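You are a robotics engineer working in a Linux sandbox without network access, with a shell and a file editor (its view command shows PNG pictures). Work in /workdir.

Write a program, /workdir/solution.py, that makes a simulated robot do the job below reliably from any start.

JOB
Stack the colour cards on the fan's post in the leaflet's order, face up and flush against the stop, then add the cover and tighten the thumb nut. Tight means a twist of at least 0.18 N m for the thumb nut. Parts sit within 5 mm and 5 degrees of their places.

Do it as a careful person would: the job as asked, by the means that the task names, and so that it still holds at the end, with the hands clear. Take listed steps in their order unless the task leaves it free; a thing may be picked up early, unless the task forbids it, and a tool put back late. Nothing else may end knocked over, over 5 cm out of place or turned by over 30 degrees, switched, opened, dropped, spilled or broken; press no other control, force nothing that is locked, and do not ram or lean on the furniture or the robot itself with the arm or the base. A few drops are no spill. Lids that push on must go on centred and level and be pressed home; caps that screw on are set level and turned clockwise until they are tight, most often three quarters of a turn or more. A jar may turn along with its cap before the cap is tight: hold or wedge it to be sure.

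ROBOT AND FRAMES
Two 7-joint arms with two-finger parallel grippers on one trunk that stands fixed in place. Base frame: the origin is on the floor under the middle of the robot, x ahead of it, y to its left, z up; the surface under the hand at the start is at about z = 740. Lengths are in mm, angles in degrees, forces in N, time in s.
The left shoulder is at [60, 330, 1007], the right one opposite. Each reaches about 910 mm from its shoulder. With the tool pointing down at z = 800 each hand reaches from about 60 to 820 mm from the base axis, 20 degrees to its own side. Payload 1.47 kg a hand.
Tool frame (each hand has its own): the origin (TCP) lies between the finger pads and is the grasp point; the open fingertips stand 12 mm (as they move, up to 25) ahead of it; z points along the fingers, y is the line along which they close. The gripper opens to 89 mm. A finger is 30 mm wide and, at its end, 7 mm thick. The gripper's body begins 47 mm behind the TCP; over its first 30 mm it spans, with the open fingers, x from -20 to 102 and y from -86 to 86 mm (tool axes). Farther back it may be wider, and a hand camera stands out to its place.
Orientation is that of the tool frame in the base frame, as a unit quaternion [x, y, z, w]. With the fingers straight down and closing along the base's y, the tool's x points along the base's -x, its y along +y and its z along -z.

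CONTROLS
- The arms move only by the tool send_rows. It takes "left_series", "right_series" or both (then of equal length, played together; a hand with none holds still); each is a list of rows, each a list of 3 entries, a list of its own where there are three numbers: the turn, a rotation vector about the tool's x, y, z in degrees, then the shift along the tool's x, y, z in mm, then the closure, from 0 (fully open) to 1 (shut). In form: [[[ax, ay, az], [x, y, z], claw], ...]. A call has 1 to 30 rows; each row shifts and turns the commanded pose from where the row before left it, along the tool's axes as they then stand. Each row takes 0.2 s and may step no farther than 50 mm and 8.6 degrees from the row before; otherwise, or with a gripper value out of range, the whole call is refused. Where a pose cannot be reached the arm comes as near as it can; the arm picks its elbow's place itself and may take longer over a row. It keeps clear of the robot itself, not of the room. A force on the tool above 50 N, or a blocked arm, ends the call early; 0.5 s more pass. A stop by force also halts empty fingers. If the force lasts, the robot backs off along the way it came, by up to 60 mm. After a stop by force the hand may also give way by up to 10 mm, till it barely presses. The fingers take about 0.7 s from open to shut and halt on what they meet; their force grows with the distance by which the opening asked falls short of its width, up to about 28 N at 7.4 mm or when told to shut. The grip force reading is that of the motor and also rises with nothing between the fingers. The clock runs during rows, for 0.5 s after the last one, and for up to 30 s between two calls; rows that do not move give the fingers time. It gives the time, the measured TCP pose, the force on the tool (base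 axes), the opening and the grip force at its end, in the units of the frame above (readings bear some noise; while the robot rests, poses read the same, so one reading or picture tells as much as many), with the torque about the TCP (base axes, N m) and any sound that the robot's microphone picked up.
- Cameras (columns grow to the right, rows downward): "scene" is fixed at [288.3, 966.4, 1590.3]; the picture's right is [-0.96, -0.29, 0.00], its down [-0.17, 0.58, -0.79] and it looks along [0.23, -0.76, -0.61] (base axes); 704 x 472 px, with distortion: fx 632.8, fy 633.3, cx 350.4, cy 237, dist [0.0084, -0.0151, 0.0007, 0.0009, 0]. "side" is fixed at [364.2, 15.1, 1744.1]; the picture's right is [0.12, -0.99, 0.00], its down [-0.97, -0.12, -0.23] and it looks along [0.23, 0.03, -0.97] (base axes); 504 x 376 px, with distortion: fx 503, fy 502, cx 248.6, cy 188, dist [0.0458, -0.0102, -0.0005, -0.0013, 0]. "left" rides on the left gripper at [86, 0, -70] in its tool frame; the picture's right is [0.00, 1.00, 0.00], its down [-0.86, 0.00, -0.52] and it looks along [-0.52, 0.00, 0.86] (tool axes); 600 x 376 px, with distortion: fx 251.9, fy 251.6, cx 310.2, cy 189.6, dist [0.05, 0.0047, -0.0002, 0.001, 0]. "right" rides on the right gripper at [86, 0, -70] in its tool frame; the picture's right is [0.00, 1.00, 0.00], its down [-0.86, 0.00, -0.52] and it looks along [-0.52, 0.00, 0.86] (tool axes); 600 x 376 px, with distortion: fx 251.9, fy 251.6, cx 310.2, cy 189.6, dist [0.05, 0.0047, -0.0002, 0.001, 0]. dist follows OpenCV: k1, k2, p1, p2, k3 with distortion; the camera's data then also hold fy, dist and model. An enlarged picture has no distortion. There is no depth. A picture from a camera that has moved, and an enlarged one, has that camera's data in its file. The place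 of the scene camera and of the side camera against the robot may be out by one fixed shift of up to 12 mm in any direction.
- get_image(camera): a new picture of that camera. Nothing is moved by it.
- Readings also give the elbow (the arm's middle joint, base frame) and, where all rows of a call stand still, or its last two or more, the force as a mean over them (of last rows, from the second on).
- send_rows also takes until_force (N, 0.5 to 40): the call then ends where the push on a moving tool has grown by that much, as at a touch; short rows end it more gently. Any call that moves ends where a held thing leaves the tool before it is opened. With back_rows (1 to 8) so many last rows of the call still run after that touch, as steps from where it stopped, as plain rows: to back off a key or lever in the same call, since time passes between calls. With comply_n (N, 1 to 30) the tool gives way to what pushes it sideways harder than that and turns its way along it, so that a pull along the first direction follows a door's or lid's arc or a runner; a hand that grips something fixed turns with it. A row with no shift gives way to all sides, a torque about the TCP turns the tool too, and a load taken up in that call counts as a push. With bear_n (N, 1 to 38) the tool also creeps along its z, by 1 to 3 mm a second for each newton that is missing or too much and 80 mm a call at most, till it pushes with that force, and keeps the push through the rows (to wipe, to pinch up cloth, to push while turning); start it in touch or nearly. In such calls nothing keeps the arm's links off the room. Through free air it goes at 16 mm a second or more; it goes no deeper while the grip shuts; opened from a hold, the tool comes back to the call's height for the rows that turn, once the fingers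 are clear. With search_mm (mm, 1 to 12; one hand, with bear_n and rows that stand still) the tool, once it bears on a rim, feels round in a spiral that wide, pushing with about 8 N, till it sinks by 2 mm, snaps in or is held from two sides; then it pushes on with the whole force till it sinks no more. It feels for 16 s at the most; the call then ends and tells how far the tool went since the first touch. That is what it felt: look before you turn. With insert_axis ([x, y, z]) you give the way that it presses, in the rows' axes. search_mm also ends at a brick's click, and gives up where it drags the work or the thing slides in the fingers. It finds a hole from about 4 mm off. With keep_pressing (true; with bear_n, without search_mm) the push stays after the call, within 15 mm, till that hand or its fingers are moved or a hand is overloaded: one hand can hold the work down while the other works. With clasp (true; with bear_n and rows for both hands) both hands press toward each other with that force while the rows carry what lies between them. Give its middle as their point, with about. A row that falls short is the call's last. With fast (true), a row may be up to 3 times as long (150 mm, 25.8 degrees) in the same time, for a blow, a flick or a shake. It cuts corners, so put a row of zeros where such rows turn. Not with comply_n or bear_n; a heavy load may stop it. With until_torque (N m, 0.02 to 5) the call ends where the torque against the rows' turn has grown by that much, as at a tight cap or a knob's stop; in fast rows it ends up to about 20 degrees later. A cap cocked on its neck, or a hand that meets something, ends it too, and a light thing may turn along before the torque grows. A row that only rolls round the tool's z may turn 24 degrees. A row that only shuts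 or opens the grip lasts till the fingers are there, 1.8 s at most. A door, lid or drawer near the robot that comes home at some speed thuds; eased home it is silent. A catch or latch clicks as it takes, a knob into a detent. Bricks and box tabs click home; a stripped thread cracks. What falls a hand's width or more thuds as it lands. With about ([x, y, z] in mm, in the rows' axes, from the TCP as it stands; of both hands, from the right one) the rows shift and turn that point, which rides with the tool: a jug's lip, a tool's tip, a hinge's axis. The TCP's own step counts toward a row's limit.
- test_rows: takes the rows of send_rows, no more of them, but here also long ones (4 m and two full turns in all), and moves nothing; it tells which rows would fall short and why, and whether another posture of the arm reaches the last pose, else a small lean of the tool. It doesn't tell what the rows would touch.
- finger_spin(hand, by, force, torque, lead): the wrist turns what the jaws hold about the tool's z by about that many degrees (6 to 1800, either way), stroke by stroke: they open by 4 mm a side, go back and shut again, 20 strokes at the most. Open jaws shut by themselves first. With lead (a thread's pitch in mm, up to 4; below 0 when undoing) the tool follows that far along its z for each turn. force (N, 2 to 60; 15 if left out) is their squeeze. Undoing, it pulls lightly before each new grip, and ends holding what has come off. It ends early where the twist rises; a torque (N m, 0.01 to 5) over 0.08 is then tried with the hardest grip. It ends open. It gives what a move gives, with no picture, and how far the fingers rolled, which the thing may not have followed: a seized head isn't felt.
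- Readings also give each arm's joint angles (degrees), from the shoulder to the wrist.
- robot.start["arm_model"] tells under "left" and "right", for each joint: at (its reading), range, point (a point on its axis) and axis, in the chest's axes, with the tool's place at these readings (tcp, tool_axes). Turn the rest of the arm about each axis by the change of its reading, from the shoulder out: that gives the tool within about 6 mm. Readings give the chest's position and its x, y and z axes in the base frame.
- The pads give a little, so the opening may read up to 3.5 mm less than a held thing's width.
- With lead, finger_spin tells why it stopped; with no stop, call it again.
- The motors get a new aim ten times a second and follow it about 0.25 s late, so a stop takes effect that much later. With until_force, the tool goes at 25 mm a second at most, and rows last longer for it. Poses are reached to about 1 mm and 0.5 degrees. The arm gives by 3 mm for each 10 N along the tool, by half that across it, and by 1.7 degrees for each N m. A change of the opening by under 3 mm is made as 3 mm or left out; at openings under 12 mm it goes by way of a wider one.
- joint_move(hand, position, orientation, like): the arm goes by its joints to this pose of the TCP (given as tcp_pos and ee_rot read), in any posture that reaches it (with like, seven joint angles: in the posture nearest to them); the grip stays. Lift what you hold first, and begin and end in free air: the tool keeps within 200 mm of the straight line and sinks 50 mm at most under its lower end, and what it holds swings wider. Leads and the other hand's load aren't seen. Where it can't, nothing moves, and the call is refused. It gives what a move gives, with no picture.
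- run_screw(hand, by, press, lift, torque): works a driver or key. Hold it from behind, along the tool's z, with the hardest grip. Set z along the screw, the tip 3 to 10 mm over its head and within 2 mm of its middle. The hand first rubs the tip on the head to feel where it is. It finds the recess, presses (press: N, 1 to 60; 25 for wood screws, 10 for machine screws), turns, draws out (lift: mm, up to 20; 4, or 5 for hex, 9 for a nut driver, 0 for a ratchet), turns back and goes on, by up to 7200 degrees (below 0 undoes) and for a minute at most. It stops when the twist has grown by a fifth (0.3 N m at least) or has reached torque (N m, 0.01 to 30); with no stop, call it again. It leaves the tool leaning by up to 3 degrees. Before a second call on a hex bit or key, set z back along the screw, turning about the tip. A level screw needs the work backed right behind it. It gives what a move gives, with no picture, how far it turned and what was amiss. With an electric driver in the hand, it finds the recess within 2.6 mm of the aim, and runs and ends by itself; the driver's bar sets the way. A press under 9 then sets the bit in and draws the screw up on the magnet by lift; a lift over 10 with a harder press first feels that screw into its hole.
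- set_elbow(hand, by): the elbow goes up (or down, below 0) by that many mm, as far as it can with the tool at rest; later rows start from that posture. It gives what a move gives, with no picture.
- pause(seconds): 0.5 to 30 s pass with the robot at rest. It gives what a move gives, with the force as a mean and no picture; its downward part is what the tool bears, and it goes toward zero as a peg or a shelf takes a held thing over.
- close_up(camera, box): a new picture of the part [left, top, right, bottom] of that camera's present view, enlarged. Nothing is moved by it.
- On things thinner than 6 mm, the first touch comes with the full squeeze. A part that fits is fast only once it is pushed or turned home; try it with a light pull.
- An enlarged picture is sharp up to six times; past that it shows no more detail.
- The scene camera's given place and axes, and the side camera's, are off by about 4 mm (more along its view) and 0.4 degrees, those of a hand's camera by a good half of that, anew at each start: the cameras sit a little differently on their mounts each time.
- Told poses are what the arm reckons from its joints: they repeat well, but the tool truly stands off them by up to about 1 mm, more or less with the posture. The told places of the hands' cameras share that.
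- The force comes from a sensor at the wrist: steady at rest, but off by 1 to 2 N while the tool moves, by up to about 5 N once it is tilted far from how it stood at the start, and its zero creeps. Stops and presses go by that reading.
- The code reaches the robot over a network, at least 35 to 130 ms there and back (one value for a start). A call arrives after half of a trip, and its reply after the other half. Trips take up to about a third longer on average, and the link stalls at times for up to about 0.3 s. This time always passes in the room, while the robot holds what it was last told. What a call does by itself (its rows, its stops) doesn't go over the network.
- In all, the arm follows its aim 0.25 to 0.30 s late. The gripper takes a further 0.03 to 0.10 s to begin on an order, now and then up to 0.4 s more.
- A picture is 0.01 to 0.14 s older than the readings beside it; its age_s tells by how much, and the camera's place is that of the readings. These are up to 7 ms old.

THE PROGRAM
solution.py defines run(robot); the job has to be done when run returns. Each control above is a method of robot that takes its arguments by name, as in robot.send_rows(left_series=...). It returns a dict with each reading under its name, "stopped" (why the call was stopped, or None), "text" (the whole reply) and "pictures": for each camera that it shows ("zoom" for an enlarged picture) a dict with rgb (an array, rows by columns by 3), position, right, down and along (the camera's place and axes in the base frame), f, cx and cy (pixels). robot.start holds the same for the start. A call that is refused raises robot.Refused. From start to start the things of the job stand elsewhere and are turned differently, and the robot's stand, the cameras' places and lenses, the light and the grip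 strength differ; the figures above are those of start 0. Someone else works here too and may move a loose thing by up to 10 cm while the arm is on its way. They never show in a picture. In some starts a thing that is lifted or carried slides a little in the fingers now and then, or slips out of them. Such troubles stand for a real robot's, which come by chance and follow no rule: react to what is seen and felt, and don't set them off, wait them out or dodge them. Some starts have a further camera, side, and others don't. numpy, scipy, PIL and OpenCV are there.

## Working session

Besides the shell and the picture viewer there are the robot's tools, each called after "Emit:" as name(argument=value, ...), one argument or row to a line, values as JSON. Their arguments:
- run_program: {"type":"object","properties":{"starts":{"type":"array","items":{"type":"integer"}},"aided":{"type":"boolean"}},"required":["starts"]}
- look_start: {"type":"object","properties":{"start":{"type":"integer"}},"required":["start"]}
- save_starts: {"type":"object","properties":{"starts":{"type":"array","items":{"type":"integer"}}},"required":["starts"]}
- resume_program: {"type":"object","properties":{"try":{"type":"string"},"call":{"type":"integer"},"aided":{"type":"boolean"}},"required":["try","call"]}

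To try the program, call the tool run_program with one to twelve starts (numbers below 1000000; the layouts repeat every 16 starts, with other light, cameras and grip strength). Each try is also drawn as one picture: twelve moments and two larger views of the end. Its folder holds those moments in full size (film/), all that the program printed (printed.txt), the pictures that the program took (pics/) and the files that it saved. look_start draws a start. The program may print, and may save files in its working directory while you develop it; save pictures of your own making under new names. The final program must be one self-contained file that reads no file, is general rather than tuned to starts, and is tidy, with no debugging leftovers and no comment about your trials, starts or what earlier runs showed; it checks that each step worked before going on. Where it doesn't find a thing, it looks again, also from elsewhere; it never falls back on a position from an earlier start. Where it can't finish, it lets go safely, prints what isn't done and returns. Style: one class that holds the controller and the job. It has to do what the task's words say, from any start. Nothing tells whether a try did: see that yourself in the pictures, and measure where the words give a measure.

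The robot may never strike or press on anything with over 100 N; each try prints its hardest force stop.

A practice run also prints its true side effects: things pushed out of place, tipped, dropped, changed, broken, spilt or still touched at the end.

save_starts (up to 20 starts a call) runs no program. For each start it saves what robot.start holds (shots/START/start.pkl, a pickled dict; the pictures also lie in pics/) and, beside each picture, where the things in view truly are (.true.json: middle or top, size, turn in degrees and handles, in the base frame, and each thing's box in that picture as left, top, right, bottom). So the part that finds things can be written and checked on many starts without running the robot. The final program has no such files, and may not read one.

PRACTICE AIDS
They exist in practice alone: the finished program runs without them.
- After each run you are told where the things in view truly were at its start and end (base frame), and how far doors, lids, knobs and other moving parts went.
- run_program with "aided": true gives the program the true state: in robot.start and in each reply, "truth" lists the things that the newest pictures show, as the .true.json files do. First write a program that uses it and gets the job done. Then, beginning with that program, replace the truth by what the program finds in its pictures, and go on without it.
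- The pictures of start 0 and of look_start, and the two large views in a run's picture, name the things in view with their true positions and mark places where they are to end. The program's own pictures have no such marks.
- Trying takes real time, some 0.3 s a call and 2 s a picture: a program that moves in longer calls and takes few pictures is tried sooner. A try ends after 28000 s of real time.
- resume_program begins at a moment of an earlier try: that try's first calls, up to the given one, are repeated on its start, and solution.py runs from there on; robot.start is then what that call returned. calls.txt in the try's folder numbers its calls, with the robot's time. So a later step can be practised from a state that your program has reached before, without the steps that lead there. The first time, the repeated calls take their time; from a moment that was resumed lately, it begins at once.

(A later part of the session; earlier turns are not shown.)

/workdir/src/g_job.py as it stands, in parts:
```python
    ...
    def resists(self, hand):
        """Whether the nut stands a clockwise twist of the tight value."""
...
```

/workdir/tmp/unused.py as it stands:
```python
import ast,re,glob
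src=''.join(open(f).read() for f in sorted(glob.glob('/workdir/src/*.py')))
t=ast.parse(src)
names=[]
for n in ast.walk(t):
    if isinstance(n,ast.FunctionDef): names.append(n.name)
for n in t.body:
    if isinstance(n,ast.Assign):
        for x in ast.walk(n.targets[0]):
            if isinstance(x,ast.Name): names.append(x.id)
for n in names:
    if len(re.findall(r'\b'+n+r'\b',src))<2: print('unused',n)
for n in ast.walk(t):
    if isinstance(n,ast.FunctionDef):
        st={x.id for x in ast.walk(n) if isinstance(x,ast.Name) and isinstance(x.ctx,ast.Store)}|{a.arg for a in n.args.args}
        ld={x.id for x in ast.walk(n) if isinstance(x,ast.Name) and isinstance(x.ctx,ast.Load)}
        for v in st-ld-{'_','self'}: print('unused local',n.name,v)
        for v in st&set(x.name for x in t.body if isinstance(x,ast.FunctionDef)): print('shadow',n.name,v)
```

```bash
cd /workdir; for s in 113 114 115; do echo == $s; awk '/^fetch_nut \[/{f=1} /^square_stack/{if(f)exit} f' runs/040_start$s/out.txt | grep -v '#\|nut_grip\|best_fit' | cut -c1-170; done; grep -h "nut_in_hand" runs/040_*/out.txt | cut -c1-110; grep -c "resists.*True" runs/040_*/out.txt
```

```text
== 113
fetch_nut [] t=374
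 find_nut [0] t=374
   .fit_nut -> fit<516.8 -142.3 805.5 h85.6 t86.9> s0.50 [0.46 0.   0.59 0.  ] v1.00
   .fit_nut -> fit<519.5 -140.3 805.1 h91.4 t76.8> s0.60 [0.58 0.   0.63 0.  ] v1.00
   .fit_nut -> fit<452.7 -187.4 762.4 h60.1 t0.7> s0.93 [0.99 0.75 0.   0.  ] v1.00
  spot_nut[right pic [ 451.16 -109.38]] -> True
   .fit_nut -> fit<452.6 -187.1 761.1 h30.0 t0.2> s0.94 [0.99 0.8  0.   0.  ] v1.00
  measure_nut[right <452.7 -187.4 781.6 h89.7 t180.0>] -> True nut<452.6 -187.1 761.1 h30.0 t0.2> gap -44.5
 find_nut -> None nut<452.6 -187.1 761.1 h30.0 t0.2> gap -44.5
 take_nut[right <452.6 -187.1 780.3 h89.7 t180.0>] -> None
 find_nut [1] t=403
   .fit_nut -> fit<549.2 -202.7 763.0 h120.3 t0.3> s0.99 [0.99 1.   0.   0.  ] v1.00
  spot_nut[right pic [ 452.55 -137.15]] -> True
   .fit_nut -> fit<549.7 -202.5 761.0 h-90.1 t0.3> s0.95 [1.  0.8 0.  0. ] v1.00
  measure_nut[right <549.2 -202.7 782.3 h89.7 t180.0>] -> True nut<549.7 -202.5 761.0 h-90.1 t0.3> gap -44.5
 find_nut -> None nut<549.7 -202.5 761.0 h-90.1 t0.3> gap -44.5
 take_nut[right <549.7 -202.5 780.3 h89.7 t180.0>] -> <-0.4 0.5 18.6 h179.9 t179.7>
 start_nut [right <-0.4 0.5 18.6 h179.9 t179.7>] t=428
  sight_post[right] -> True fan<532.0 -19.6 761.0 h89.7 t0.0>
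  nut_in_hand[right <-0.4 0.5 18.6 h179.9 t179.7>] -> <-0.3 0.5 18.9 h179.9 t179.8>
  nut_in_hand[right <-0.3 0.5 18.9 h179.9 t179.8>] -> <0.5 0.6 19.3 h179.9 t179.5>
 start_nut -> True nut<531.7 -19.7 810.5 h-162.1 t0.8> gap 5.0
fetch_nut -> None
@@ fetch_nut calls=335
== 114
fetch_nut [] t=402
 find_nut [0] t=402
   .fit_nut -> fit<498.2 84.4 756.3 h147.2 t14.3> s0.92 [0.9  0.95 0.   0.  ] v1.00
  spot_nut[left pic [551.06  38.8 ]] -> True
   .fit_nut -> fit<499.7 85.3 759.9 h-149.5 t0.6> s0.94 [0.97 0.82 0.   0.  ] v1.00
  measure_nut[left <504.8 86.9 774.5 h20.5 t180.0>] -> True nut<499.7 85.3 759.9 h-149.5 t0.6> gap -45.0
 find_nut -> None nut<499.7 85.3 759.9 h-149.5 t0.6> gap -45.0
  .fit_nut -> fit<499.8 85.1 760.4 h-59.9 t0.2> s0.96 [0.99 0.88 0.   0.  ] v1.00
 measure_nut[left <499.7 85.3 779.2 h89.7 t180.0>] -> True nut<499.8 85.1 760.4 h-59.9 t0.2> gap -44.6
 take_nut[left <499.8 85.1 779.6 h89.7 t180.0>] -> None
 find_nut [1] t=439
   .fit_nut -> fit<615.1 146.6 798.8 h0.1 t74.7> s0.52 [0.42 0.   0.72 0.  ] v1.00
   .fit_nut -> fit<620.2 151.8 798.8 h5.3 t66.0> s0.54 [0.54 0.   0.55 0.  ] v1.00
   .fit_nut -> fit<563.2 108.3 759.5 h-30.0 t0.4> s0.96 [1.  0.8 0.  0. ] v1.00
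  spot_nut[left pic [499.78 135.13]] -> True
   .fit_nut -> fit<563.3 108.5 760.1 h0.0 t0.2> s0.98 [1.  0.9 0.  0. ] v1.00
  measure_nut[left <563.2 108.3 778.8 h89.7 t180.0>] -> True nut<563.3 108.5 760.1 h0.0 t0.2> gap -44.8
 find_nut -> None nut<563.3 108.5 760.1 h0.0 t0.2> gap -44.8
 take_nut[left <563.3 108.5 779.3 h89.7 t180.0>] -> <0.0 -0.2 18.7 h89.7 t179.6>
 start_nut [left <0.0 -0.2 18.7 h89.7 t179.6>] t=467
  sight_post[left] -> True fan<631.9 128.5 760.4 h89.7 t0.0>
  nut_in_hand[left <0.0 -0.2 18.7 h89.7 t179.6>] -> <-0.1 1.0 18.0 h89.7 t179.7>
  nut_in_hand[left <-0.1 1.0 18.0 h89.7 t179.7>] -> <0.2 1.0 19.6 h89.7 t179.6>
 start_nut -> True nut<631.0 128.1 809.8 h-72.2 t0.7> gap 4.9
fetch_nut -> None
@@ fetch_nut calls=368
== 115
fetch_nut [] t=428
 find_nut [0] t=428
   .fit_nut -> fit<379.1 -24.9 751.6 h-113.4 t32.7> s0.99 [0.99 1.   0.   0.  ] v1.00
  spot_nut[right pic [450.67  -8.99]] -> True
   .fit_nut -> fit<377.2 -24.7 750.9 h-110.5 t32.3> s0.88 [0.89 0.83 0.   0.  ] v1.00
  measure_nut[left <372.1 -24.2 769.9 h174.5 t180.0>] -> True nut<377.2 -24.7 750.9 h-110.5 t32.3> gap -54.3
 find_nut -> None nut<377.2 -24.7 750.9 h-110.5 t32.3> gap -54.3
 take_nut[left <370.3 -23.9 769.2 h173.6 t180.0>] -> <-7.6 -0.1 18.3 h-76.0 t148.0>
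 lay_nut [left <-7.6 -0.1 18.3 h-76.0 t148.0>] t=467
  ! 475.3 left at <442.7 23.2 781.1 h-45.0 t148.1> aim <443.2 23.2 774.3 h-45.0 t148.0> op 24.1 F [-0.3, 0.2, 1.0] stopped in row 10 (left hand): the force on the tool ch
 lay_nut -> None nut<445.0 21.0 761.5 h28.5 t0.0> gap -43.7
 find_nut [1] t=478
   .fit_nut -> fit<517.5 95.3 802.4 h3.1 t74.4> s0.49 [0.42 0.   0.65 0.  ] v1.00
   .fit_nut -> fit<513.7 95.4 801.3 h73.7 t72.9> s0.58 [0.48 0.   0.75 0.  ] v1.00
   .fit_nut -> fit<443.4 21.6 760.1 h-0.0 t1.0> s0.91 [0.99 0.65 0.   0.  ] v1.00
  spot_nut[left pic [445.02  71.01]] -> True
   .fit_nut -> fit<443.9 21.8 760.0 h30.2 t0.8> s0.92 [0.98 0.72 0.   0.  ] v1.00
  measure_nut[left <443.4 21.6 779.3 h90.0 t180.0>] -> True nut<443.9 21.8 760.0 h30.2 t0.8> gap -45.2
 find_nut -> None nut<443.9 21.8 760.0 h30.2 t0.8> gap -45.2
 take_nut[left <443.9 21.8 779.2 h90.0 t180.0>] -> <0.3 0.7 18.9 h59.8 t179.3>
 start_nut [left <0.3 0.7 18.9 h59.8 t179.3>] t=509
  sight_post[left] -> True fan<530.4 81.3 760.7 h90.0 t0.0>
  nut_in_hand[left <0.3 0.7 18.9 h59.8 t179.3>] -> <-0.2 -0.1 19.4 h59.8 t178.7>
  nut_in_hand[left <-0.2 -0.1 19.4 h59.8 t178.7>] -> <-0.3 0.1 18.3 h59.8 t179.0>
 start_nut -> True nut<530.5 80.5 810.9 h-41.8 t0.7> gap 5.7
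fetch_nut -> None
@@ fetch_nut calls=368
  nut_in_hand[left <0.5 -0.1 19.1 h89.9 t179.4>] -> <0.4 -0.3 19.5 h89.9 t178.5>
  nut_in_hand[left <0.4 -0.3 19.5 h89.9 t178.5>] -> <0.1 -0.3 18.5 h89.9 t179.1>
  nut_in_hand[right <-0.4 0.5 18.6 h179.9 t179.7>] -> <-0.3 0.5 18.9 h179.9 t179.8>
  nut_in_hand[right <-0.3 0.5 18.9 h179.9 t179.8>] -> <0.5 0.6 19.3 h179.9 t179.5>
  nut_in_hand[left <0.0 -0.2 18.7 h89.7 t179.6>] -> <-0.1 1.0 18.0 h89.7 t179.7>
  nut_in_hand[left <-0.1 1.0 18.0 h89.7 t179.7>] -> <0.2 1.0 19.6 h89.7 t179.6>
  nut_in_hand[left <0.3 0.7 18.9 h59.8 t179.3>] -> <-0.2 -0.1 19.4 h59.8 t178.7>
  nut_in_hand[left <-0.2 -0.1 19.4 h59.8 t178.7>] -> <-0.3 0.1 18.3 h59.8 t179.0>
  nut_in_hand[left <-0.2 0.4 19.5 h-135.2 t179.6>] -> <-0.5 0.3 19.6 h-135.2 t179.7>
  nut_in_hand[left <-0.5 0.3 19.6 h-135.2 t179.7>] -> <-1.0 -0.4 19.4 h-135.2 t179.6>
  nut_in_hand[left <-0.3 -0.3 19.2 h60.1 t179.7>] -> <-0.2 -0.1 20.1 h60.1 t179.2>
  nut_in_hand[left <-0.2 -0.1 20.1 h60.1 t179.2>] -> <-0.2 -0.1 19.8 h60.1 t179.4>
  nut_in_hand[left <0.1 -0.3 19.0 h59.7 t179.8>] -> <0.7 1.3 19.5 h59.7 t179.7>
  nut_in_hand[left <0.7 1.3 19.5 h59.7 t179.7>] -> <0.6 0.4 20.5 h59.7 t179.1>
  nut_in_hand[left <0.3 0.5 19.6 h-150.2 t179.3>] -> <0.8 1.1 20.2 h-150.2 t179.5>
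  nut_in_hand[left <0.8 1.1 20.2 h-150.2 t179.5>] -> <1.2 1.4 20.7 h-150.2 t179.4>
  nut_in_hand[left <-0.1 -0.3 19.4 h89.9 t179.3>] -> <-0.0 -0.3 20.1 h89.9 t179.6>
  nut_in_hand[left <-0.0 -0.3 20.1 h89.9 t179.6>] -> <-0.1 0.2 19.3 h89.9 t179.8>
  nut_in_hand[left <-0.0 -0.1 19.0 h89.7 t179.0>] -> <-0.2 0.1 19.1 h89.7 t179.8>
  nut_in_hand[left <-0.2 0.1 19.1 h89.7 t179.8>] -> <-0.3 0.7 18.7 h89.7 t179.9>
  nut_in_hand[right <-0.0 -0.3 19.5 h149.7 t179.5>] -> <-0.1 -0.4 19.5 h149.7 t179.8>
  nut_in_hand[right <-0.1 -0.4 19.5 h149.7 t179.8>] -> <-0.6 0.0 19.4 h149.7 t179.8>
  nut_in_hand[right <-0.8 -0.1 18.0 h-30.2 t178.9>] -> <-0.4 -0.0 18.7 h-30.2 t179.5>
  nut_in_hand[right <-0.4 -0.0 18.7 h-30.2 t179.5>] -> <-0.4 -0.2 18.2 h-30.2 t179.8>
runs/040_start112/out.txt:1
runs/040_start113/out.txt:1
runs/040_start114/out.txt:1
runs/040_start115/out.txt:1
runs/040_start116/out.txt:1
runs/040_start117/out.txt:1
runs/040_start118/out.txt:1
runs/040_start119/out.txt:1
runs/040_start120/out.txt:1
runs/040_start121/out.txt:1
runs/040_start122/out.txt:1
runs/040_start123/out.txt:1
```

View /workdir/runs/040_start115/film.png

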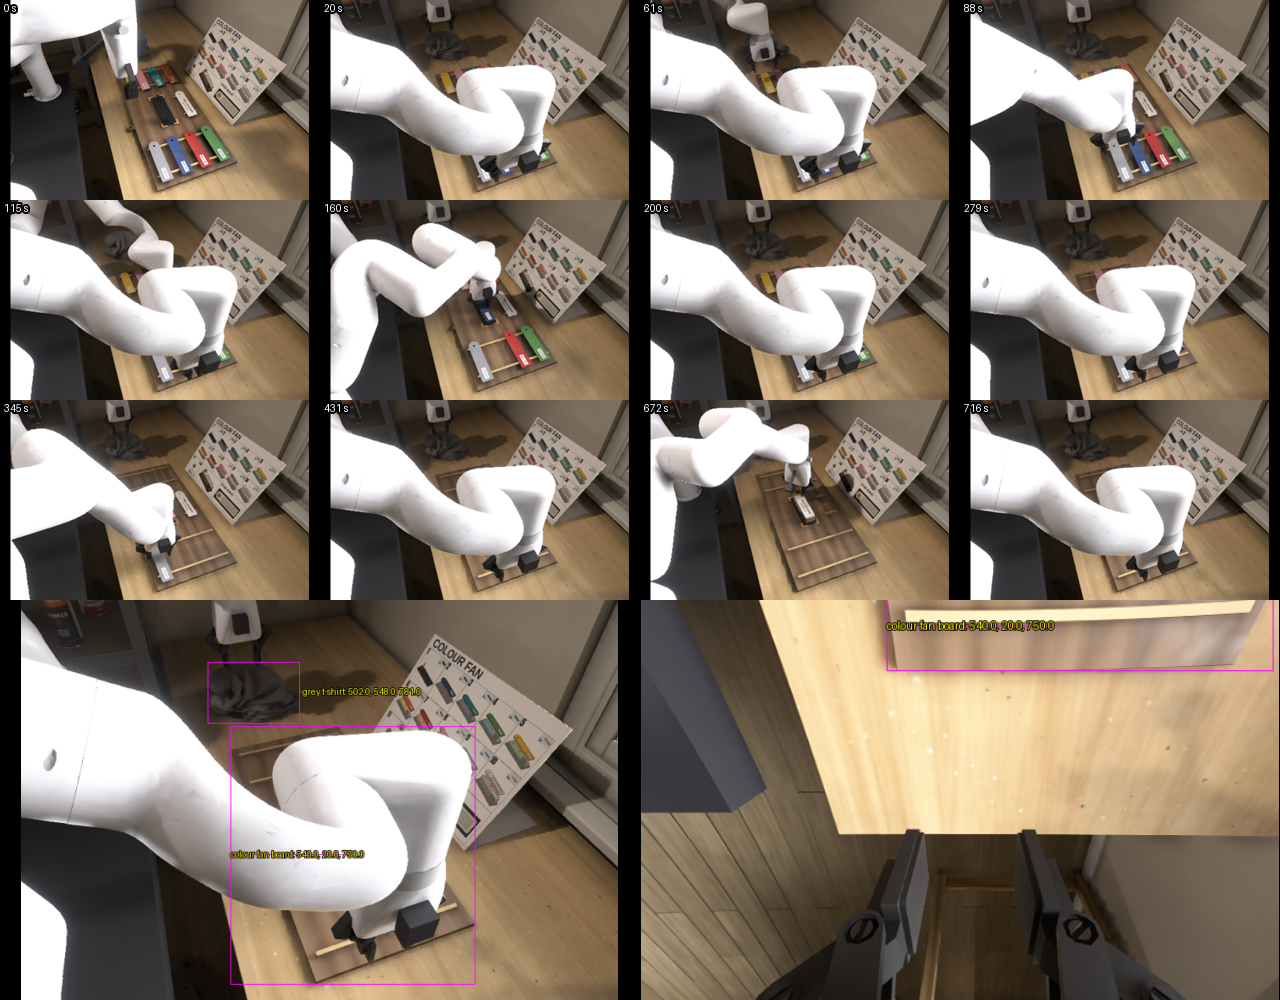

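```bash
cd /workdir; ./build.sh; python3 tmp/unused.py; awk 'length>100{print FILENAME": "FNR}' solution.py; python3 -m pyflakes solution.py 2>&1 | head; grep -nE "open\(|pickle|truth|print\(|import |TODO|debug|trial|start [0-9]" solution.py; grep -n "#" solution.py | cut -c1-130; sed -n 1,60p src/c_vision.py; wc -l solution.py; md5sum solution.py; cp solution.py tmp/solution_final_041.py
```

```text
unused run
unused __init__
unused local sheet_edges _eye
python3.13: No module named pyflakes
6:import itertools
8:import cv2
9:import numpy as np
10:from scipy.optimize import linear_sum_assignment
11:from scipy.spatial.transform import Rotation
1563:            print(f"Stopped with {self.stacked} of {CARD_COUNT} cards on the post: {reason}.")
1564:            print("Not done: " + "; ".join(name for name, _ in steps) + ".")
17:EASY_SPAN = 638.0  # the wrist's distance from the shoulder that leaves the arm some room
18:CARD_COUNT = 9  # the cover included
20:NUT_WIDTH, NUT_FOOT = 26.0, 8.5  # its collar ends NUT_FOOT below the middle of its head
23:STOP_GAP = 1.5  # degrees by which a card is kept off the stop on its way down the post
24:TWIST = 0.25  # N m, with a margin over the 0.18 that counts as tight
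28:# Geometry. A pose is a 4 x 4 matrix; lengths are in mm and angles in degrees.
151:# The things' shapes. Each function takes the camera's place in the thing's own frame and gives
152:# the edges that show from there, as rows of: point, direction, number of the feature, and the
153:# depth of a wall under the edge, whose foot may show more clearly than the edge itself.
240:# The leaflet is an A3 sheet that leans back on the table; its steps fill a grid of five columns.
253:# Finding shapes in pictures.
390:# Colours, and the leaflet.
454:# The nut, the cards and the fan.
629:    # The arms.
808:    # The cameras.
867:    # Getting to know the table.
1039:    # The cards.
1327:    # The thumb nut.
1440:            press_and_turn([-12] * 8)  # lest a nut that has caught after all lift the fan with it
1528:    # The whole job.

# Finding shapes in pictures.

def contrast(change, colour):
    """A colour change relative to the colour, counting hue above brightness to discount shadows."""
    relative = change / (colour + 20.0)
    return relative - 0.6 * relative.mean(-1, keepdims=True)


def trace(picture, edges, pose, reach):
    """Seeks the picture's edge within reach (mm) across each edge of a shape."""
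    kept, walls = np.arange(len(edges)), np.flatnonzero(edges[:, 7])
    edges = np.vstack([edges, edges[walls] - np.outer(edges[walls, 7], np.eye(8)[2])])
    points = apply(pose, edges[:, :3])
    pixels = project(picture, points)
    along = project(picture, apply(pose, edges[:, :3] + 0.2 * edges[:, 3:6])) - pixels
    along /= np.linalg.norm(along, axis=1, keepdims=True) + 1e-9
    across = along[:, ::-1] * [1, -1]
    scale = picture["f"] / np.maximum((points - picture["position"]) @ picture["along"], 1.0)
    pitch = max(0.5, np.median(scale) / 12)
    half = max(3, round(min(reach * np.median(scale) / pitch, 40)))
    offsets = np.arange(-half - 4, half + 5) * pitch
    lines = pixels[:, None] + offsets[:, None] * across[:, None]
    profile = sum(sample(picture, lines + 2 * pitch * k * along[:, None]) for k in (-1, 0, 1)) / 3
    change = profile[:, 4:] - profile[:, :-4]
    strength = np.linalg.norm(contrast(change, (profile[:, 4:] + profile[:, :-4]) / 2), axis=-1)
    size = np.linalg.norm(change, axis=-1)
    peak = (size[:, 2:-2] >= size[:, 1:-3]) & (size[:, 2:-2] >= size[:, 3:-1])
    nearness = np.exp(-(np.arange(-half, half + 1) / half) ** 2)
    merit = peak * np.minimum(strength[:, 2:-2], 0.35) * nearness
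    best = merit.argmax(1) + 2
    row = np.arange(len(edges))
    before, at, after = (size[row, best + k] for k in (-1, 0, 1))
    fine = np.clip(0.5 * (after - before) / np.maximum(2 * at - before - after, 1e-6), -1, 1)
    found = pixels + ((best + fine - half - 2) * pitch)[:, None] * across
    weight = np.clip(strength[row, best] / 0.04 - 0.5, 0, 1) * peak[row, best - 2]
    feet = np.arange(len(kept), len(edges))
    kept[walls] = np.where(merit[feet].max(1) > merit[walls].max(1), feet, walls)
    seen = kept[in_view(picture, pixels[kept], 4)]
    noise = np.hypot(0.5, 0.2 * scale)
    return {"points": edges[seen, :3], "feature": edges[seen, 6], "found": found[seen],
            "across": across[seen] / noise[seen, None], "weight": weight[seen],
            "slack": (reach * scale / noise)[seen]}


def misfit(pictures, traces, pose):
    return np.concatenate([
        np.einsum("ij,ij->i", project(p, apply(pose, t["points"])) - t["found"], t["across"])
        for p, t in zip(pictures, traces)])


def fit(pictures, shape, guess, spread, reaches, change=np.zeros(6)):
    """Lays a shape on the pictures' edges, seeking them within each of the reaches in turn.

    spread is the guess's doubt along and about its axes. Gives the pose, the share of each
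    feature that lies on an edge, the share of the shape in view, and a score of up to 1.
    """
    spread = np.array(spread, float)

    def moved(by):
1569 solution.py
57d4441f626ace4679b3bec160136bbd  solution.py
```

Emit:
run_program(
  starts=[124,125,126,127,128,129,130,131,132,133,134,135],
)

```text
start 124: the program ran to its end; ended at 642 s after 386 calls; force stops 0; side effects: none; picture: runs/041_start124/film.png
truly, at the start (base frame, mm): blue colour card middle [504.0, -205.0, 763.0], turned -90.0 degrees; teal colour card middle [576.0, 245.0, 763.0], turned -90.0 degrees; green colour card middle [648.0, -205.0, 763.0], turned -90.0 degrees; yellow colour card middle [432.0, 245.0, 763.0], turned -90.0 degrees; orange colour card middle [648.0, 245.0, 763.0], turned -90.0 degrees; red colour card middle [576.0, -205.0, 763.0], turned -90.0 degrees; pink colour card middle [504.0, 245.0, 763.0], turned -90.0 degrees; grey colour card middle [432.0, -205.0, 763.0], turned -90.0 degrees; fan cover middle [635.0, 20.0, 763.0], turned -90.0 degrees; thumb nut middle [393.0, -20.0, 759.0], turned 128.0 degrees; fan back middle [530.0, 20.0, 779.0], turned -90.0 degrees; colour fan board middle [540.0, 20.0, 750.0], turned -90.0 degrees; leaflet middle [814.0, -41.0, 873.0], turned -90.0 degrees
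truly, at the end (base frame, mm): blue colour card middle [531.0, 20.0, 763.0], turned -90.0 degrees; teal colour card middle [531.0, 20.0, 767.0], turned -90.0 degrees; green colour card middle [531.0, 20.0, 771.0], turned -90.0 degrees; yellow colour card middle [531.0, 20.0, 775.0], turned -90.0 degrees; orange colour card middle [531.0, 20.0, 779.0], turned -90.0 degrees; red colour card middle [531.0, 20.0, 783.0], turned -90.0 degrees; pink colour card middle [531.0, 20.0, 787.0], turned -90.0 degrees; grey colour card middle [531.0, 20.0, 791.0], turned -90.0 degrees; fan cover middle [531.0, 20.0, 795.0], turned -90.0 degrees; thumb nut middle [530.0, 80.0, 804.0], turned 99.0 degrees; grey t-shirt middle [502.0, 548.0, 781.0], its own corners (two of the hem, then the upper outer ends) [[634.0, 547.0, 743.0], [487.0, 524.0, 742.0], [599.0, 653.0, 741.0], [587.0, 482.0, 741.0]], the middle of its top edge [373.0, 573.0, 747.0], 13% lying open; fan back middle [531.0, 20.0, 779.0], turned -90.0 degrees; colour fan board middle [540.0, 20.0, 750.0], turned -90.0 degrees

start 125: the program ran to its end; ended at 650 s after 391 calls; force stops 0; side effects: none; picture: runs/041_start125/film.png
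truly, at the start (base frame, mm): blue colour card middle [554.0, -205.0, 763.0], turned -90.0 degrees; teal colour card middle [626.0, 245.0, 763.0], turned -90.0 degrees; green colour card middle [698.0, -205.0, 763.0], turned -90.0 degrees; yellow colour card middle [482.0, 245.0, 763.0], turned -90.0 degrees; orange colour card middle [698.0, 245.0, 763.0], turned -90.0 degrees; red colour card middle [626.0, -205.0, 763.0], turned -90.0 degrees; pink colour card middle [554.0, 245.0, 763.0], turned -90.0 degrees; grey colour card middle [482.0, -205.0, 763.0], turned -90.0 degrees; fan cover middle [685.0, 20.0, 763.0], turned -90.0 degrees; thumb nut middle [504.0, -94.0, 759.0], turned 93.0 degrees; fan back middle [580.0, 20.0, 779.0], turned -90.0 degrees; colour fan board middle [590.0, 20.0, 750.0], turned -90.0 degrees; grey t-shirt middle [552.0, 548.0, 781.0], its own corners (two of the hem, then the upper outer ends) [[684.0, 547.0, 743.0], [537.0, 524.0, 742.0], [649.0, 653.0, 741.0], [637.0, 482.0, 741.0]], the middle of its top edge [423.0, 573.0, 747.0], 13% lying open
truly, at the end (base frame, mm): blue colour card middle [581.0, 20.0, 763.0], turned -89.0 degrees; teal colour card middle [581.0, 20.0, 767.0], turned -89.0 degrees; green colour card middle [581.0, 20.0, 771.0], turned -89.0 degrees; yellow colour card middle [581.0, 20.0, 775.0], turned -89.0 degrees; orange colour card middle [581.0, 20.0, 779.0], turned -89.0 degrees; red colour card middle [581.0, 20.0, 783.0], turned -89.0 degrees; pink colour card middle [581.0, 20.0, 787.0], turned -89.0 degrees; grey colour card middle [581.0, 20.0, 791.0], turned -89.0 degrees; fan cover middle [581.0, 20.0, 795.0], turned -89.0 degrees; thumb nut middle [580.0, 80.0, 804.0], turned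 54.0 degrees; grey t-shirt middle [552.0, 548.0, 781.0], its own corners (two of the hem, then the upper outer ends) [[684.0, 547.0, 743.0], [537.0, 524.0, 742.0], [649.0, 653.0, 741.0], [637.0, 482.0, 741.0]], the middle of its top edge [423.0, 573.0, 747.0], 13% lying open; fan back middle [580.0, 20.0, 779.0], turned -90.0 degrees

start 126: the program ran to its end; ended at 732 s after 416 calls; force stops 0; side effects: none; picture: runs/041_start126/film.png
truly, at the start (base frame, mm): blue colour card middle [604.0, -205.0, 763.0], turned -90.0 degrees; teal colour card middle [676.0, 245.0, 763.0], turned -90.0 degrees; green colour card middle [748.0, -205.0, 763.0], turned -90.0 degrees; yellow colour card middle [532.0, 245.0, 763.0], turned -90.0 degrees; orange colour card middle [748.0, 245.0, 763.0], turned -90.0 degrees; red colour card middle [676.0, -205.0, 763.0], turned -90.0 degrees; pink colour card middle [604.0, 245.0, 763.0], turned -90.0 degrees; grey colour card middle [532.0, -205.0, 763.0], turned -90.0 degrees; fan cover middle [735.0, 20.0, 763.0], turned -90.0 degrees; thumb nut middle [477.0, -13.0, 752.0], turned -100.0 degrees; fan back middle [630.0, 20.0, 779.0], turned -90.0 degrees; colour fan board middle [640.0, 20.0, 750.0], turned -90.0 degrees
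truly, at the end (base frame, mm): blue colour card middle [631.0, 20.0, 763.0], turned -90.0 degrees; teal colour card middle [631.0, 20.0, 767.0], turned -90.0 degrees; green colour card middle [631.0, 20.0, 771.0], turned -90.0 degrees; yellow colour card middle [631.0, 20.0, 775.0], turned -90.0 degrees; orange colour card middle [631.0, 20.0, 779.0], turned -90.0 degrees; red colour card middle [631.0, 20.0, 783.0], turned -90.0 degrees; pink colour card middle [631.0, 20.0, 787.0], turned -90.0 degrees; grey colour card middle [631.0, 20.0, 791.0], turned -90.0 degrees; fan cover middle [630.0, 20.0, 795.0], turned -90.0 degrees; thumb nut middle [630.0, 81.0, 804.0], turned -57.0 degrees; grey t-shirt middle [602.0, 548.0, 781.0], its own corners (two of the hem, then the upper outer ends) [[734.0, 547.0, 743.0], [587.0, 524.0, 742.0], [699.0, 653.0, 741.0], [687.0, 482.0, 741.0]], the middle of its top edge [473.0, 573.0, 747.0], 13% lying open

start 127: the program ran to its end; ended at 643 s after 375 calls; force stops 0; side effects: none; picture: runs/041_start127/film.png
truly, at the start (base frame, mm): blue colour card middle [604.0, -155.0, 763.0], turned -90.0 degrees; teal colour card middle [676.0, 295.0, 763.0], turned -90.0 degrees; green colour card middle [748.0, -155.0, 763.0], turned -90.0 degrees; yellow colour card middle [532.0, 295.0, 763.0], turned -90.0 degrees; orange colour card middle [748.0, 295.0, 763.0], turned -90.0 degrees; red colour card middle [676.0, -155.0, 763.0], turned -90.0 degrees; pink colour card middle [604.0, 295.0, 763.0], turned -90.0 degrees; grey colour card middle [532.0, -155.0, 763.0], turned -90.0 degrees; fan cover middle [735.0, 70.0, 763.0], turned -90.0 degrees; thumb nut middle [524.0, 14.0,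 759.0], turned -102.0 degrees; fan back middle [630.0, 70.0, 779.0], turned -90.0 degrees; colour fan board middle [640.0, 70.0, 750.0], turned -90.0 degrees; grey t-shirt middle [602.0, 598.0, 781.0], its own corners (two of the hem, then the upper outer ends) [[734.0, 597.0, 743.0], [587.0, 574.0, 742.0], [699.0, 703.0, 741.0], [687.0, 532.0, 741.0]], the middle of its top edge [473.0, 623.0, 747.0], 13% lying open
truly, at the end (base frame, mm): blue colour card middle [629.0, 69.0, 763.0], turned -90.0 degrees; teal colour card middle [629.0, 69.0, 767.0], turned -90.0 degrees; green colour card middle [630.0, 69.0, 771.0], turned -90.0 degrees; yellow colour card middle [629.0, 69.0, 775.0], turned -90.0 degrees; orange colour card middle [629.0, 69.0, 779.0], turned -90.0 degrees; red colour card middle [629.0, 69.0, 783.0], turned -90.0 degrees; pink colour card middle [630.0, 69.0, 787.0], turned -90.0 degrees; grey colour card middle [630.0, 69.0, 791.0], turned -90.0 degrees; fan cover middle [631.0, 69.0, 795.0], turned -89.0 degrees; thumb nut middle [629.0, 130.0, 804.0], turned -129.0 degrees; grey t-shirt middle [602.0, 598.0, 781.0], its own corners (two of the hem, then the upper outer ends) [[734.0, 597.0, 743.0], [587.0, 574.0, 742.0], [699.0, 703.0, 741.0], [687.0, 532.0, 741.0]], the middle of its top edge [473.0, 623.0, 747.0], 13% lying open

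start 128: the program ran to its end; ended at 699 s after 406 calls; force stops 0; side effects: none; picture: runs/041_start128/film.png
truly, at the start (base frame, mm): blue colour card middle [554.0, -205.0, 763.0], turned -90.0 degrees; teal colour card middle [626.0, 245.0, 763.0], turned -90.0 degrees; green colour card middle [698.0, -205.0, 763.0], turned -90.0 degrees; yellow colour card middle [482.0, 245.0, 763.0], turned -90.0 degrees; orange colour card middle [698.0, 245.0, 763.0], turned -90.0 degrees; red colour card middle [626.0, -205.0, 763.0], turned -90.0 degrees; pink colour card middle [554.0, 245.0, 763.0], turned -90.0 degrees; grey colour card middle [482.0, -205.0, 763.0], turned -90.0 degrees; fan cover middle [685.0, 20.0, 763.0], turned -90.0 degrees; thumb nut middle [512.0, 49.0, 759.0], turned -96.0 degrees; fan back middle [580.0, 20.0, 779.0], turned -90.0 degrees; colour fan board middle [590.0, 20.0, 750.0], turned -90.0 degrees; grey t-shirt middle [552.0, 548.0, 781.0], its own corners (two of the hem, then the upper outer ends) [[684.0, 547.0, 743.0], [537.0, 524.0, 742.0], [649.0, 653.0, 741.0], [637.0, 482.0, 741.0]], the middle of its top edge [423.0, 573.0, 747.0], 13% lying open
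truly, at the end (base frame, mm): blue colour card middle [580.0, 21.0, 763.0], turned -90.0 degrees; teal colour card middle [581.0, 21.0, 767.0], turned -90.0 degrees; green colour card middle [581.0, 21.0, 771.0], turned -90.0 degrees; yellow colour card middle [581.0, 20.0, 775.0], turned -90.0 degrees; orange colour card middle [581.0, 21.0, 779.0], turned -90.0 degrees; red colour card middle [581.0, 20.0, 783.0], turned -90.0 degrees; pink colour card middle [581.0, 20.0, 787.0], turned -90.0 degrees; grey colour card middle [581.0, 21.0, 791.0], turned -90.0 degrees; fan cover middle [581.0, 21.0, 795.0], turned -90.0 degrees; thumb nut middle [580.0, 81.0, 804.0], turned -126.0 degrees; grey t-shirt middle [552.0, 548.0, 781.0], its own corners (two of the hem, then the upper outer ends) [[684.0, 547.0, 743.0], [537.0, 524.0, 742.0], [649.0, 653.0, 741.0], [637.0, 482.0, 741.0]], the middle of its top edge [423.0, 573.0, 747.0], 13% lying open; fan back middle [580.0, 21.0, 779.0], turned -90.0 degrees

start 129: the program ran to its end; ended at 615 s after 381 calls; force stops 0; side effects: none; picture: runs/041_start129/film.png
truly, at the start (base frame, mm): blue colour card middle [504.0, -305.0, 763.0], turned -90.0 degrees; teal colour card middle [576.0, 145.0, 763.0], turned -90.0 degrees; green colour card middle [648.0, -305.0, 763.0], turned -90.0 degrees; yellow colour card middle [432.0, 145.0, 763.0], turned -90.0 degrees; orange colour card middle [648.0, 145.0, 763.0], turned -90.0 degrees; red colour card middle [576.0, -305.0, 763.0], turned -90.0 degrees; pink colour card middle [504.0, 145.0, 763.0], turned -90.0 degrees; grey colour card middle [432.0, -305.0, 763.0], turned -90.0 degrees; fan cover middle [635.0, -80.0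, 763.0], turned -90.0 degrees; thumb nut middle [451.0, -187.0, 759.0], turned -114.0 degrees; fan back middle [530.0, -80.0, 779.0], turned -90.0 degrees; colour fan board middle [540.0, -80.0, 750.0], turned -90.0 degrees
truly, at the end (base frame, mm): blue colour card middle [530.0, -80.0, 763.0], turned -90.0 degrees; teal colour card middle [530.0, -80.0, 767.0], turned -90.0 degrees; green colour card middle [530.0, -80.0, 771.0], turned -90.0 degrees; yellow colour card middle [530.0, -80.0, 775.0], turned -90.0 degrees; orange colour card middle [530.0, -80.0, 779.0], turned -90.0 degrees; red colour card middle [530.0, -80.0, 783.0], turned -90.0 degrees; pink colour card middle [530.0, -80.0, 787.0], turned -90.0 degrees; grey colour card middle [531.0, -79.0, 791.0], turned -90.0 degrees; fan cover middle [530.0, -79.0, 795.0], turned -90.0 degrees; thumb nut middle [530.0, -20.0, 804.0], turned -146.0 degrees; grey t-shirt middle [502.0, 448.0, 781.0], its own corners (two of the hem, then the upper outer ends) [[634.0, 447.0, 743.0], [487.0, 424.0, 742.0], [599.0, 553.0, 741.0], [588.0, 382.0, 741.0]], the middle of its top edge [373.0, 473.0, 747.0], 13% lying open; fan back middle [531.0, -80.0, 779.0], turned -90.0 degrees; colour fan board middle [540.0, -80.0, 750.0], turned -90.0 degrees

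start 130: the program ran to its end; ended at 678 s after 393 calls; force stops 0; side effects: none; picture: runs/041_start130/film.png
truly, at the start (base frame, mm): blue colour card middle [604.0, -155.0, 763.0], turned -90.0 degrees; teal colour card middle [676.0, 295.0, 763.0], turned -90.0 degrees; green colour card middle [748.0, -155.0, 763.0], turned -90.0 degrees; yellow colour card middle [532.0, 295.0, 763.0], turned -90.0 degrees; orange colour card middle [748.0, 295.0, 763.0], turned -90.0 degrees; red colour card middle [676.0, -155.0, 763.0], turned -90.0 degrees; pink colour card middle [604.0, 295.0, 763.0], turned -90.0 degrees; grey colour card middle [532.0, -155.0, 763.0], turned -90.0 degrees; fan cover middle [735.0, 70.0, 763.0], turned -90.0 degrees; thumb nut middle [499.0, 86.0, 759.0], turned 139.0 degrees; fan back middle [630.0, 70.0, 779.0], turned -90.0 degrees; colour fan board middle [640.0, 70.0, 750.0], turned -90.0 degrees; grey t-shirt middle [602.0, 598.0, 781.0], its own corners (two of the hem, then the upper outer ends) [[734.0, 597.0, 743.0], [587.0, 574.0, 742.0], [699.0, 703.0, 741.0], [687.0, 532.0, 741.0]], the middle of its top edge [473.0, 623.0, 747.0], 13% lying open; leaflet middle [938.0, 187.0, 873.0], turned -94.0 degrees
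truly, at the end (base frame, mm): blue colour card middle [630.0, 70.0, 763.0], turned -90.0 degrees; teal colour card middle [630.0, 70.0, 767.0], turned -90.0 degrees; green colour card middle [630.0, 70.0, 771.0], turned -90.0 degrees; yellow colour card middle [630.0, 70.0, 775.0], turned -90.0 degrees; orange colour card middle [631.0, 71.0, 779.0], turned -90.0 degrees; red colour card middle [631.0, 71.0, 783.0], turned -90.0 degrees; pink colour card middle [630.0, 71.0, 787.0], turned -90.0 degrees; grey colour card middle [630.0, 71.0, 791.0], turned -90.0 degrees; fan cover middle [631.0, 70.0, 795.0], turned -90.0 degrees; thumb nut middle [630.0, 130.0, 804.0], turned 121.0 degrees; grey t-shirt middle [602.0, 598.0, 781.0], its own corners (two of the hem, then the upper outer ends) [[734.0, 597.0, 743.0], [587.0, 574.0, 742.0], [699.0, 703.0, 741.0], [687.0, 532.0, 741.0]], the middle of its top edge [473.0, 623.0, 747.0], 13% lying open

start 131: the program ran to its end; ended at 702 s after 401 calls; force stops 0; side effects: none; picture: runs/041_start131/film.png
truly, at the start (base frame, mm): blue colour card middle [504.0, -205.0, 763.0], turned -90.0 degrees; teal colour card middle [576.0, 245.0, 763.0], turned -90.0 degrees; green colour card middle [648.0, -205.0, 763.0], turned -90.0 degrees; yellow colour card middle [432.0, 245.0, 763.0], turned -90.0 degrees; orange colour card middle [648.0, 245.0, 763.0], turned -90.0 degrees; red colour card middle [576.0, -205.0, 763.0], turned -90.0 degrees; pink colour card middle [504.0, 245.0, 763.0], turned -90.0 degrees; grey colour card middle [432.0, -205.0, 763.0], turned -90.0 degrees; fan cover middle [635.0, 20.0, 763.0], turned -90.0 degrees; thumb nut middle [379.0, -25.0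, 750.0], turned -32.0 degrees; fan back middle [530.0, 20.0, 779.0], turned -90.0 degrees; colour fan board middle [540.0, 20.0, 750.0], turned -90.0 degrees
truly, at the end (base frame, mm): blue colour card middle [530.0, 19.0, 763.0], turned -90.0 degrees; teal colour card middle [530.0, 19.0, 767.0], turned -90.0 degrees; green colour card middle [530.0, 19.0, 771.0], turned -90.0 degrees; yellow colour card middle [530.0, 19.0, 775.0], turned -90.0 degrees; orange colour card middle [530.0, 20.0, 779.0], turned -90.0 degrees; red colour card middle [530.0, 19.0, 783.0], turned -90.0 degrees; pink colour card middle [530.0, 19.0, 787.0], turned -90.0 degrees; grey colour card middle [530.0, 19.0, 791.0], turned -90.0 degrees; fan cover middle [530.0, 19.0, 795.0], turned -90.0 degrees; thumb nut middle [530.0, 80.0, 804.0], turned 72.0 degrees; grey t-shirt middle [502.0, 548.0, 781.0], its own corners (two of the hem, then the upper outer ends) [[634.0, 547.0, 743.0], [487.0, 524.0, 742.0], [599.0, 653.0, 741.0], [587.0, 482.0, 741.0]], the middle of its top edge [373.0, 573.0, 747.0], 13% lying open; fan back middle [530.0, 20.0, 779.0], turned -90.0 degrees; colour fan board middle [540.0, 20.0, 750.0], turned -90.0 degrees

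start 132: the program ran to its end; ended at 665 s after 406 calls; force stops 0; side effects: none; picture: runs/041_start132/film.png
truly, at the start (base frame, mm): blue colour card middle [604.0, -205.0, 763.0], turned -90.0 degrees; teal colour card middle [676.0, 245.0, 763.0], turned -90.0 degrees; green colour card middle [748.0, -205.0, 763.0], turned -90.0 degrees; yellow colour card middle [532.0, 245.0, 763.0], turned -90.0 degrees; orange colour card middle [748.0, 245.0, 763.0], turned -90.0 degrees; red colour card middle [676.0, -205.0, 763.0], turned -90.0 degrees; pink colour card middle [604.0, 245.0, 763.0], turned -90.0 degrees; grey colour card middle [532.0, -205.0, 763.0], turned -90.0 degrees; fan cover middle [735.0, 20.0, 763.0], turned -90.0 degrees; thumb nut middle [564.0, -77.0, 759.0], turned 54.0 degrees; fan back middle [630.0, 20.0, 779.0], turned -90.0 degrees; colour fan board middle [640.0, 20.0, 750.0], turned -90.0 degrees
truly, at the end (base frame, mm): blue colour card middle [631.0, 19.0, 763.0], turned -89.0 degrees; teal colour card middle [631.0, 20.0, 767.0], turned -89.0 degrees; green colour card middle [631.0, 19.0, 771.0], turned -89.0 degrees; yellow colour card middle [631.0, 19.0, 775.0], turned -89.0 degrees; orange colour card middle [631.0, 19.0, 779.0], turned -89.0 degrees; red colour card middle [631.0, 19.0, 783.0], turned -89.0 degrees; pink colour card middle [631.0, 19.0, 787.0], turned -89.0 degrees; grey colour card middle [631.0, 20.0, 791.0], turned -89.0 degrees; fan cover middle [631.0, 19.0, 795.0], turned -89.0 degrees; thumb nut middle [630.0, 80.0, 804.0], turned 24.0 degrees; grey t-shirt middle [603.0, 548.0, 781.0], its own corners (two of the hem, then the upper outer ends) [[734.0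, 547.0, 743.0], [587.0, 524.0, 742.0], [700.0, 652.0, 741.0], [688.0, 481.0, 741.0]], the middle of its top edge [473.0, 573.0, 747.0], 13% lying open

start 133: the program ran to its end; ended at 624 s after 373 calls; force stops 0; side effects: none; picture: runs/041_start133/film.png
truly, at the start (base frame, mm): blue colour card middle [604.0, -105.0, 763.0], turned -90.0 degrees; teal colour card middle [676.0, 345.0, 763.0], turned -90.0 degrees; green colour card middle [748.0, -105.0, 763.0], turned -90.0 degrees; yellow colour card middle [532.0, 345.0, 763.0], turned -90.0 degrees; orange colour card middle [748.0, 345.0, 763.0], turned -90.0 degrees; red colour card middle [676.0, -105.0, 763.0], turned -90.0 degrees; pink colour card middle [604.0, 345.0, 763.0], turned -90.0 degrees; grey colour card middle [532.0, -105.0, 763.0], turned -90.0 degrees; fan cover middle [735.0, 120.0, 763.0], turned -90.0 degrees; thumb nut middle [496.0, 60.0, 759.0], turned 10.0 degrees; fan back middle [630.0, 120.0, 779.0], turned -90.0 degrees; colour fan board middle [640.0, 120.0, 750.0], turned -90.0 degrees; grey t-shirt middle [602.0, 648.0, 781.0], its own corners (two of the hem, then the upper outer ends) [[734.0, 647.0, 743.0], [587.0, 624.0, 742.0], [699.0, 753.0, 741.0], [687.0, 582.0, 741.0]], the middle of its top edge [473.0, 673.0, 747.0], 13% lying open
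truly, at the end (base frame, mm): blue colour card middle [630.0, 121.0, 763.0], turned -90.0 degrees; teal colour card middle [630.0, 121.0, 767.0], turned -90.0 degrees; green colour card middle [630.0, 120.0, 771.0], turned -90.0 degrees; yellow colour card middle [630.0, 121.0, 775.0], turned -90.0 degrees; orange colour card middle [630.0, 121.0, 779.0], turned -90.0 degrees; red colour card middle [631.0, 120.0, 783.0], turned -90.0 degrees; pink colour card middle [631.0, 121.0, 787.0], turned -90.0 degrees; grey colour card middle [631.0, 121.0, 791.0], turned -90.0 degrees; fan cover middle [631.0, 121.0, 795.0], turned -90.0 degrees; thumb nut middle [630.0, 181.0, 804.0], turned -15.0 degrees; grey t-shirt middle [602.0, 648.0, 781.0], its own corners (two of the hem, then the upper outer ends) [[734.0, 647.0, 743.0], [587.0, 624.0, 742.0], [699.0, 753.0, 741.0], [687.0, 582.0, 741.0]], the middle of its top edge [473.0, 673.0, 747.0], 13% lying open

start 134: the program ran to its end; ended at 690 s after 402 calls; force stops 0; side effects: none; picture: runs/041_start134/film.png
truly, at the start (base frame, mm): blue colour card middle [454.0, -155.0, 763.0], turned -90.0 degrees; teal colour card middle [526.0, 295.0, 763.0], turned -90.0 degrees; green colour card middle [598.0, -155.0, 763.0], turned -90.0 degrees; yellow colour card middle [382.0, 295.0, 763.0], turned -90.0 degrees; orange colour card middle [598.0, 295.0, 763.0], turned -90.0 degrees; red colour card middle [526.0, -155.0, 763.0], turned -90.0 degrees; pink colour card middle [454.0, 295.0, 763.0], turned -90.0 degrees; grey colour card middle [382.0, -155.0, 763.0], turned -90.0 degrees; fan cover middle [585.0, 70.0, 763.0], turned -90.0 degrees; thumb nut middle [348.0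, 13.0, 759.0], turned -142.0 degrees; fan back middle [480.0, 70.0, 779.0], turned -90.0 degrees; colour fan board middle [490.0, 70.0, 750.0], turned -90.0 degrees; leaflet middle [774.0, -19.0, 873.0], turned -85.0 degrees; grey t-shirt middle [453.0, 598.0, 781.0], its own corners (two of the hem, then the upper outer ends) [[584.0, 597.0, 743.0], [437.0, 574.0, 742.0], [550.0, 702.0, 741.0], [538.0, 531.0, 741.0]], the middle of its top edge [323.0, 623.0, 747.0], 13% lying open
truly, at the end (base frame, mm): blue colour card middle [479.0, 70.0, 763.0], turned -90.0 degrees; teal colour card middle [479.0, 70.0, 767.0], turned -90.0 degrees; green colour card middle [479.0, 70.0, 771.0], turned -90.0 degrees; yellow colour card middle [480.0, 69.0, 775.0], turned -90.0 degrees; orange colour card middle [480.0, 70.0, 779.0], turned -90.0 degrees; red colour card middle [480.0, 70.0, 783.0], turned -90.0 degrees; pink colour card middle [479.0, 69.0, 787.0], turned -90.0 degrees; grey colour card middle [480.0, 69.0, 791.0], turned -90.0 degrees; fan cover middle [480.0, 69.0, 795.0], turned -90.0 degrees; thumb nut middle [480.0, 129.0, 804.0], turned -169.0 degrees; grey t-shirt middle [453.0, 598.0, 781.0], its own corners (two of the hem, then the upper outer ends) [[584.0, 597.0, 743.0], [437.0, 574.0, 742.0], [550.0, 702.0, 741.0], [538.0, 531.0, 741.0]], the middle of its top edge [323.0, 623.0, 747.0], 13% lying open; fan back middle [480.0, 69.0, 779.0], turned -90.0 degrees; colour fan board middle [490.0, 70.0, 750.0], turned -90.0 degrees; leaflet middle [774.0, -19.0, 873.0], turned -85.0 degrees

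start 135: the program ran to its end; ended at 630 s after 377 calls; force stops 0; side effects: none; picture: runs/041_start135/film.png
truly, at the start (base frame, mm): blue colour card middle [604.0, -255.0, 763.0], turned -90.0 degrees; teal colour card middle [676.0, 195.0, 763.0], turned -90.0 degrees; green colour card middle [748.0, -255.0, 763.0], turned -90.0 degrees; yellow colour card middle [532.0, 195.0, 763.0], turned -90.0 degrees; orange colour card middle [748.0, 195.0, 763.0], turned -90.0 degrees; red colour card middle [676.0, -255.0, 763.0], turned -90.0 degrees; pink colour card middle [604.0, 195.0, 763.0], turned -90.0 degrees; grey colour card middle [532.0, -255.0, 763.0], turned -90.0 degrees; fan cover middle [735.0, -30.0, 763.0], turned -90.0 degrees; thumb nut middle [506.0, -59.0, 759.0], turned 166.0 degrees; fan back middle [630.0, -30.0, 779.0], turned -90.0 degrees; colour fan board middle [640.0, -30.0, 750.0], turned -90.0 degrees; grey t-shirt middle [602.0, 498.0, 781.0], its own corners (two of the hem, then the upper outer ends) [[734.0, 497.0, 743.0], [587.0, 474.0, 742.0], [699.0, 603.0, 741.0], [687.0, 432.0, 741.0]], the middle of its top edge [473.0, 523.0, 747.0], 13% lying open
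truly, at the end (base frame, mm): blue colour card middle [630.0, -30.0, 763.0], turned -90.0 degrees; teal colour card middle [630.0, -30.0, 767.0], turned -90.0 degrees; green colour card middle [630.0, -30.0, 771.0], turned -90.0 degrees; yellow colour card middle [630.0, -30.0, 775.0], turned -90.0 degrees; orange colour card middle [631.0, -29.0, 779.0], turned -90.0 degrees; red colour card middle [630.0, -30.0, 783.0], turned -90.0 degrees; pink colour card middle [630.0, -29.0, 787.0], turned -90.0 degrees; grey colour card middle [630.0, -29.0, 791.0], turned -90.0 degrees; fan cover middle [631.0, -29.0, 795.0], turned -90.0 degrees; thumb nut middle [630.0, 31.0, 804.0], turned 123.0 degrees; grey t-shirt middle [602.0, 498.0, 781.0], its own corners (two of the hem, then the upper outer ends) [[734.0, 497.0, 743.0], [587.0, 474.0, 742.0], [699.0, 603.0, 741.0], [687.0, 432.0, 741.0]], the middle of its top edge [473.0, 523.0, 747.0], 13% lying open
```

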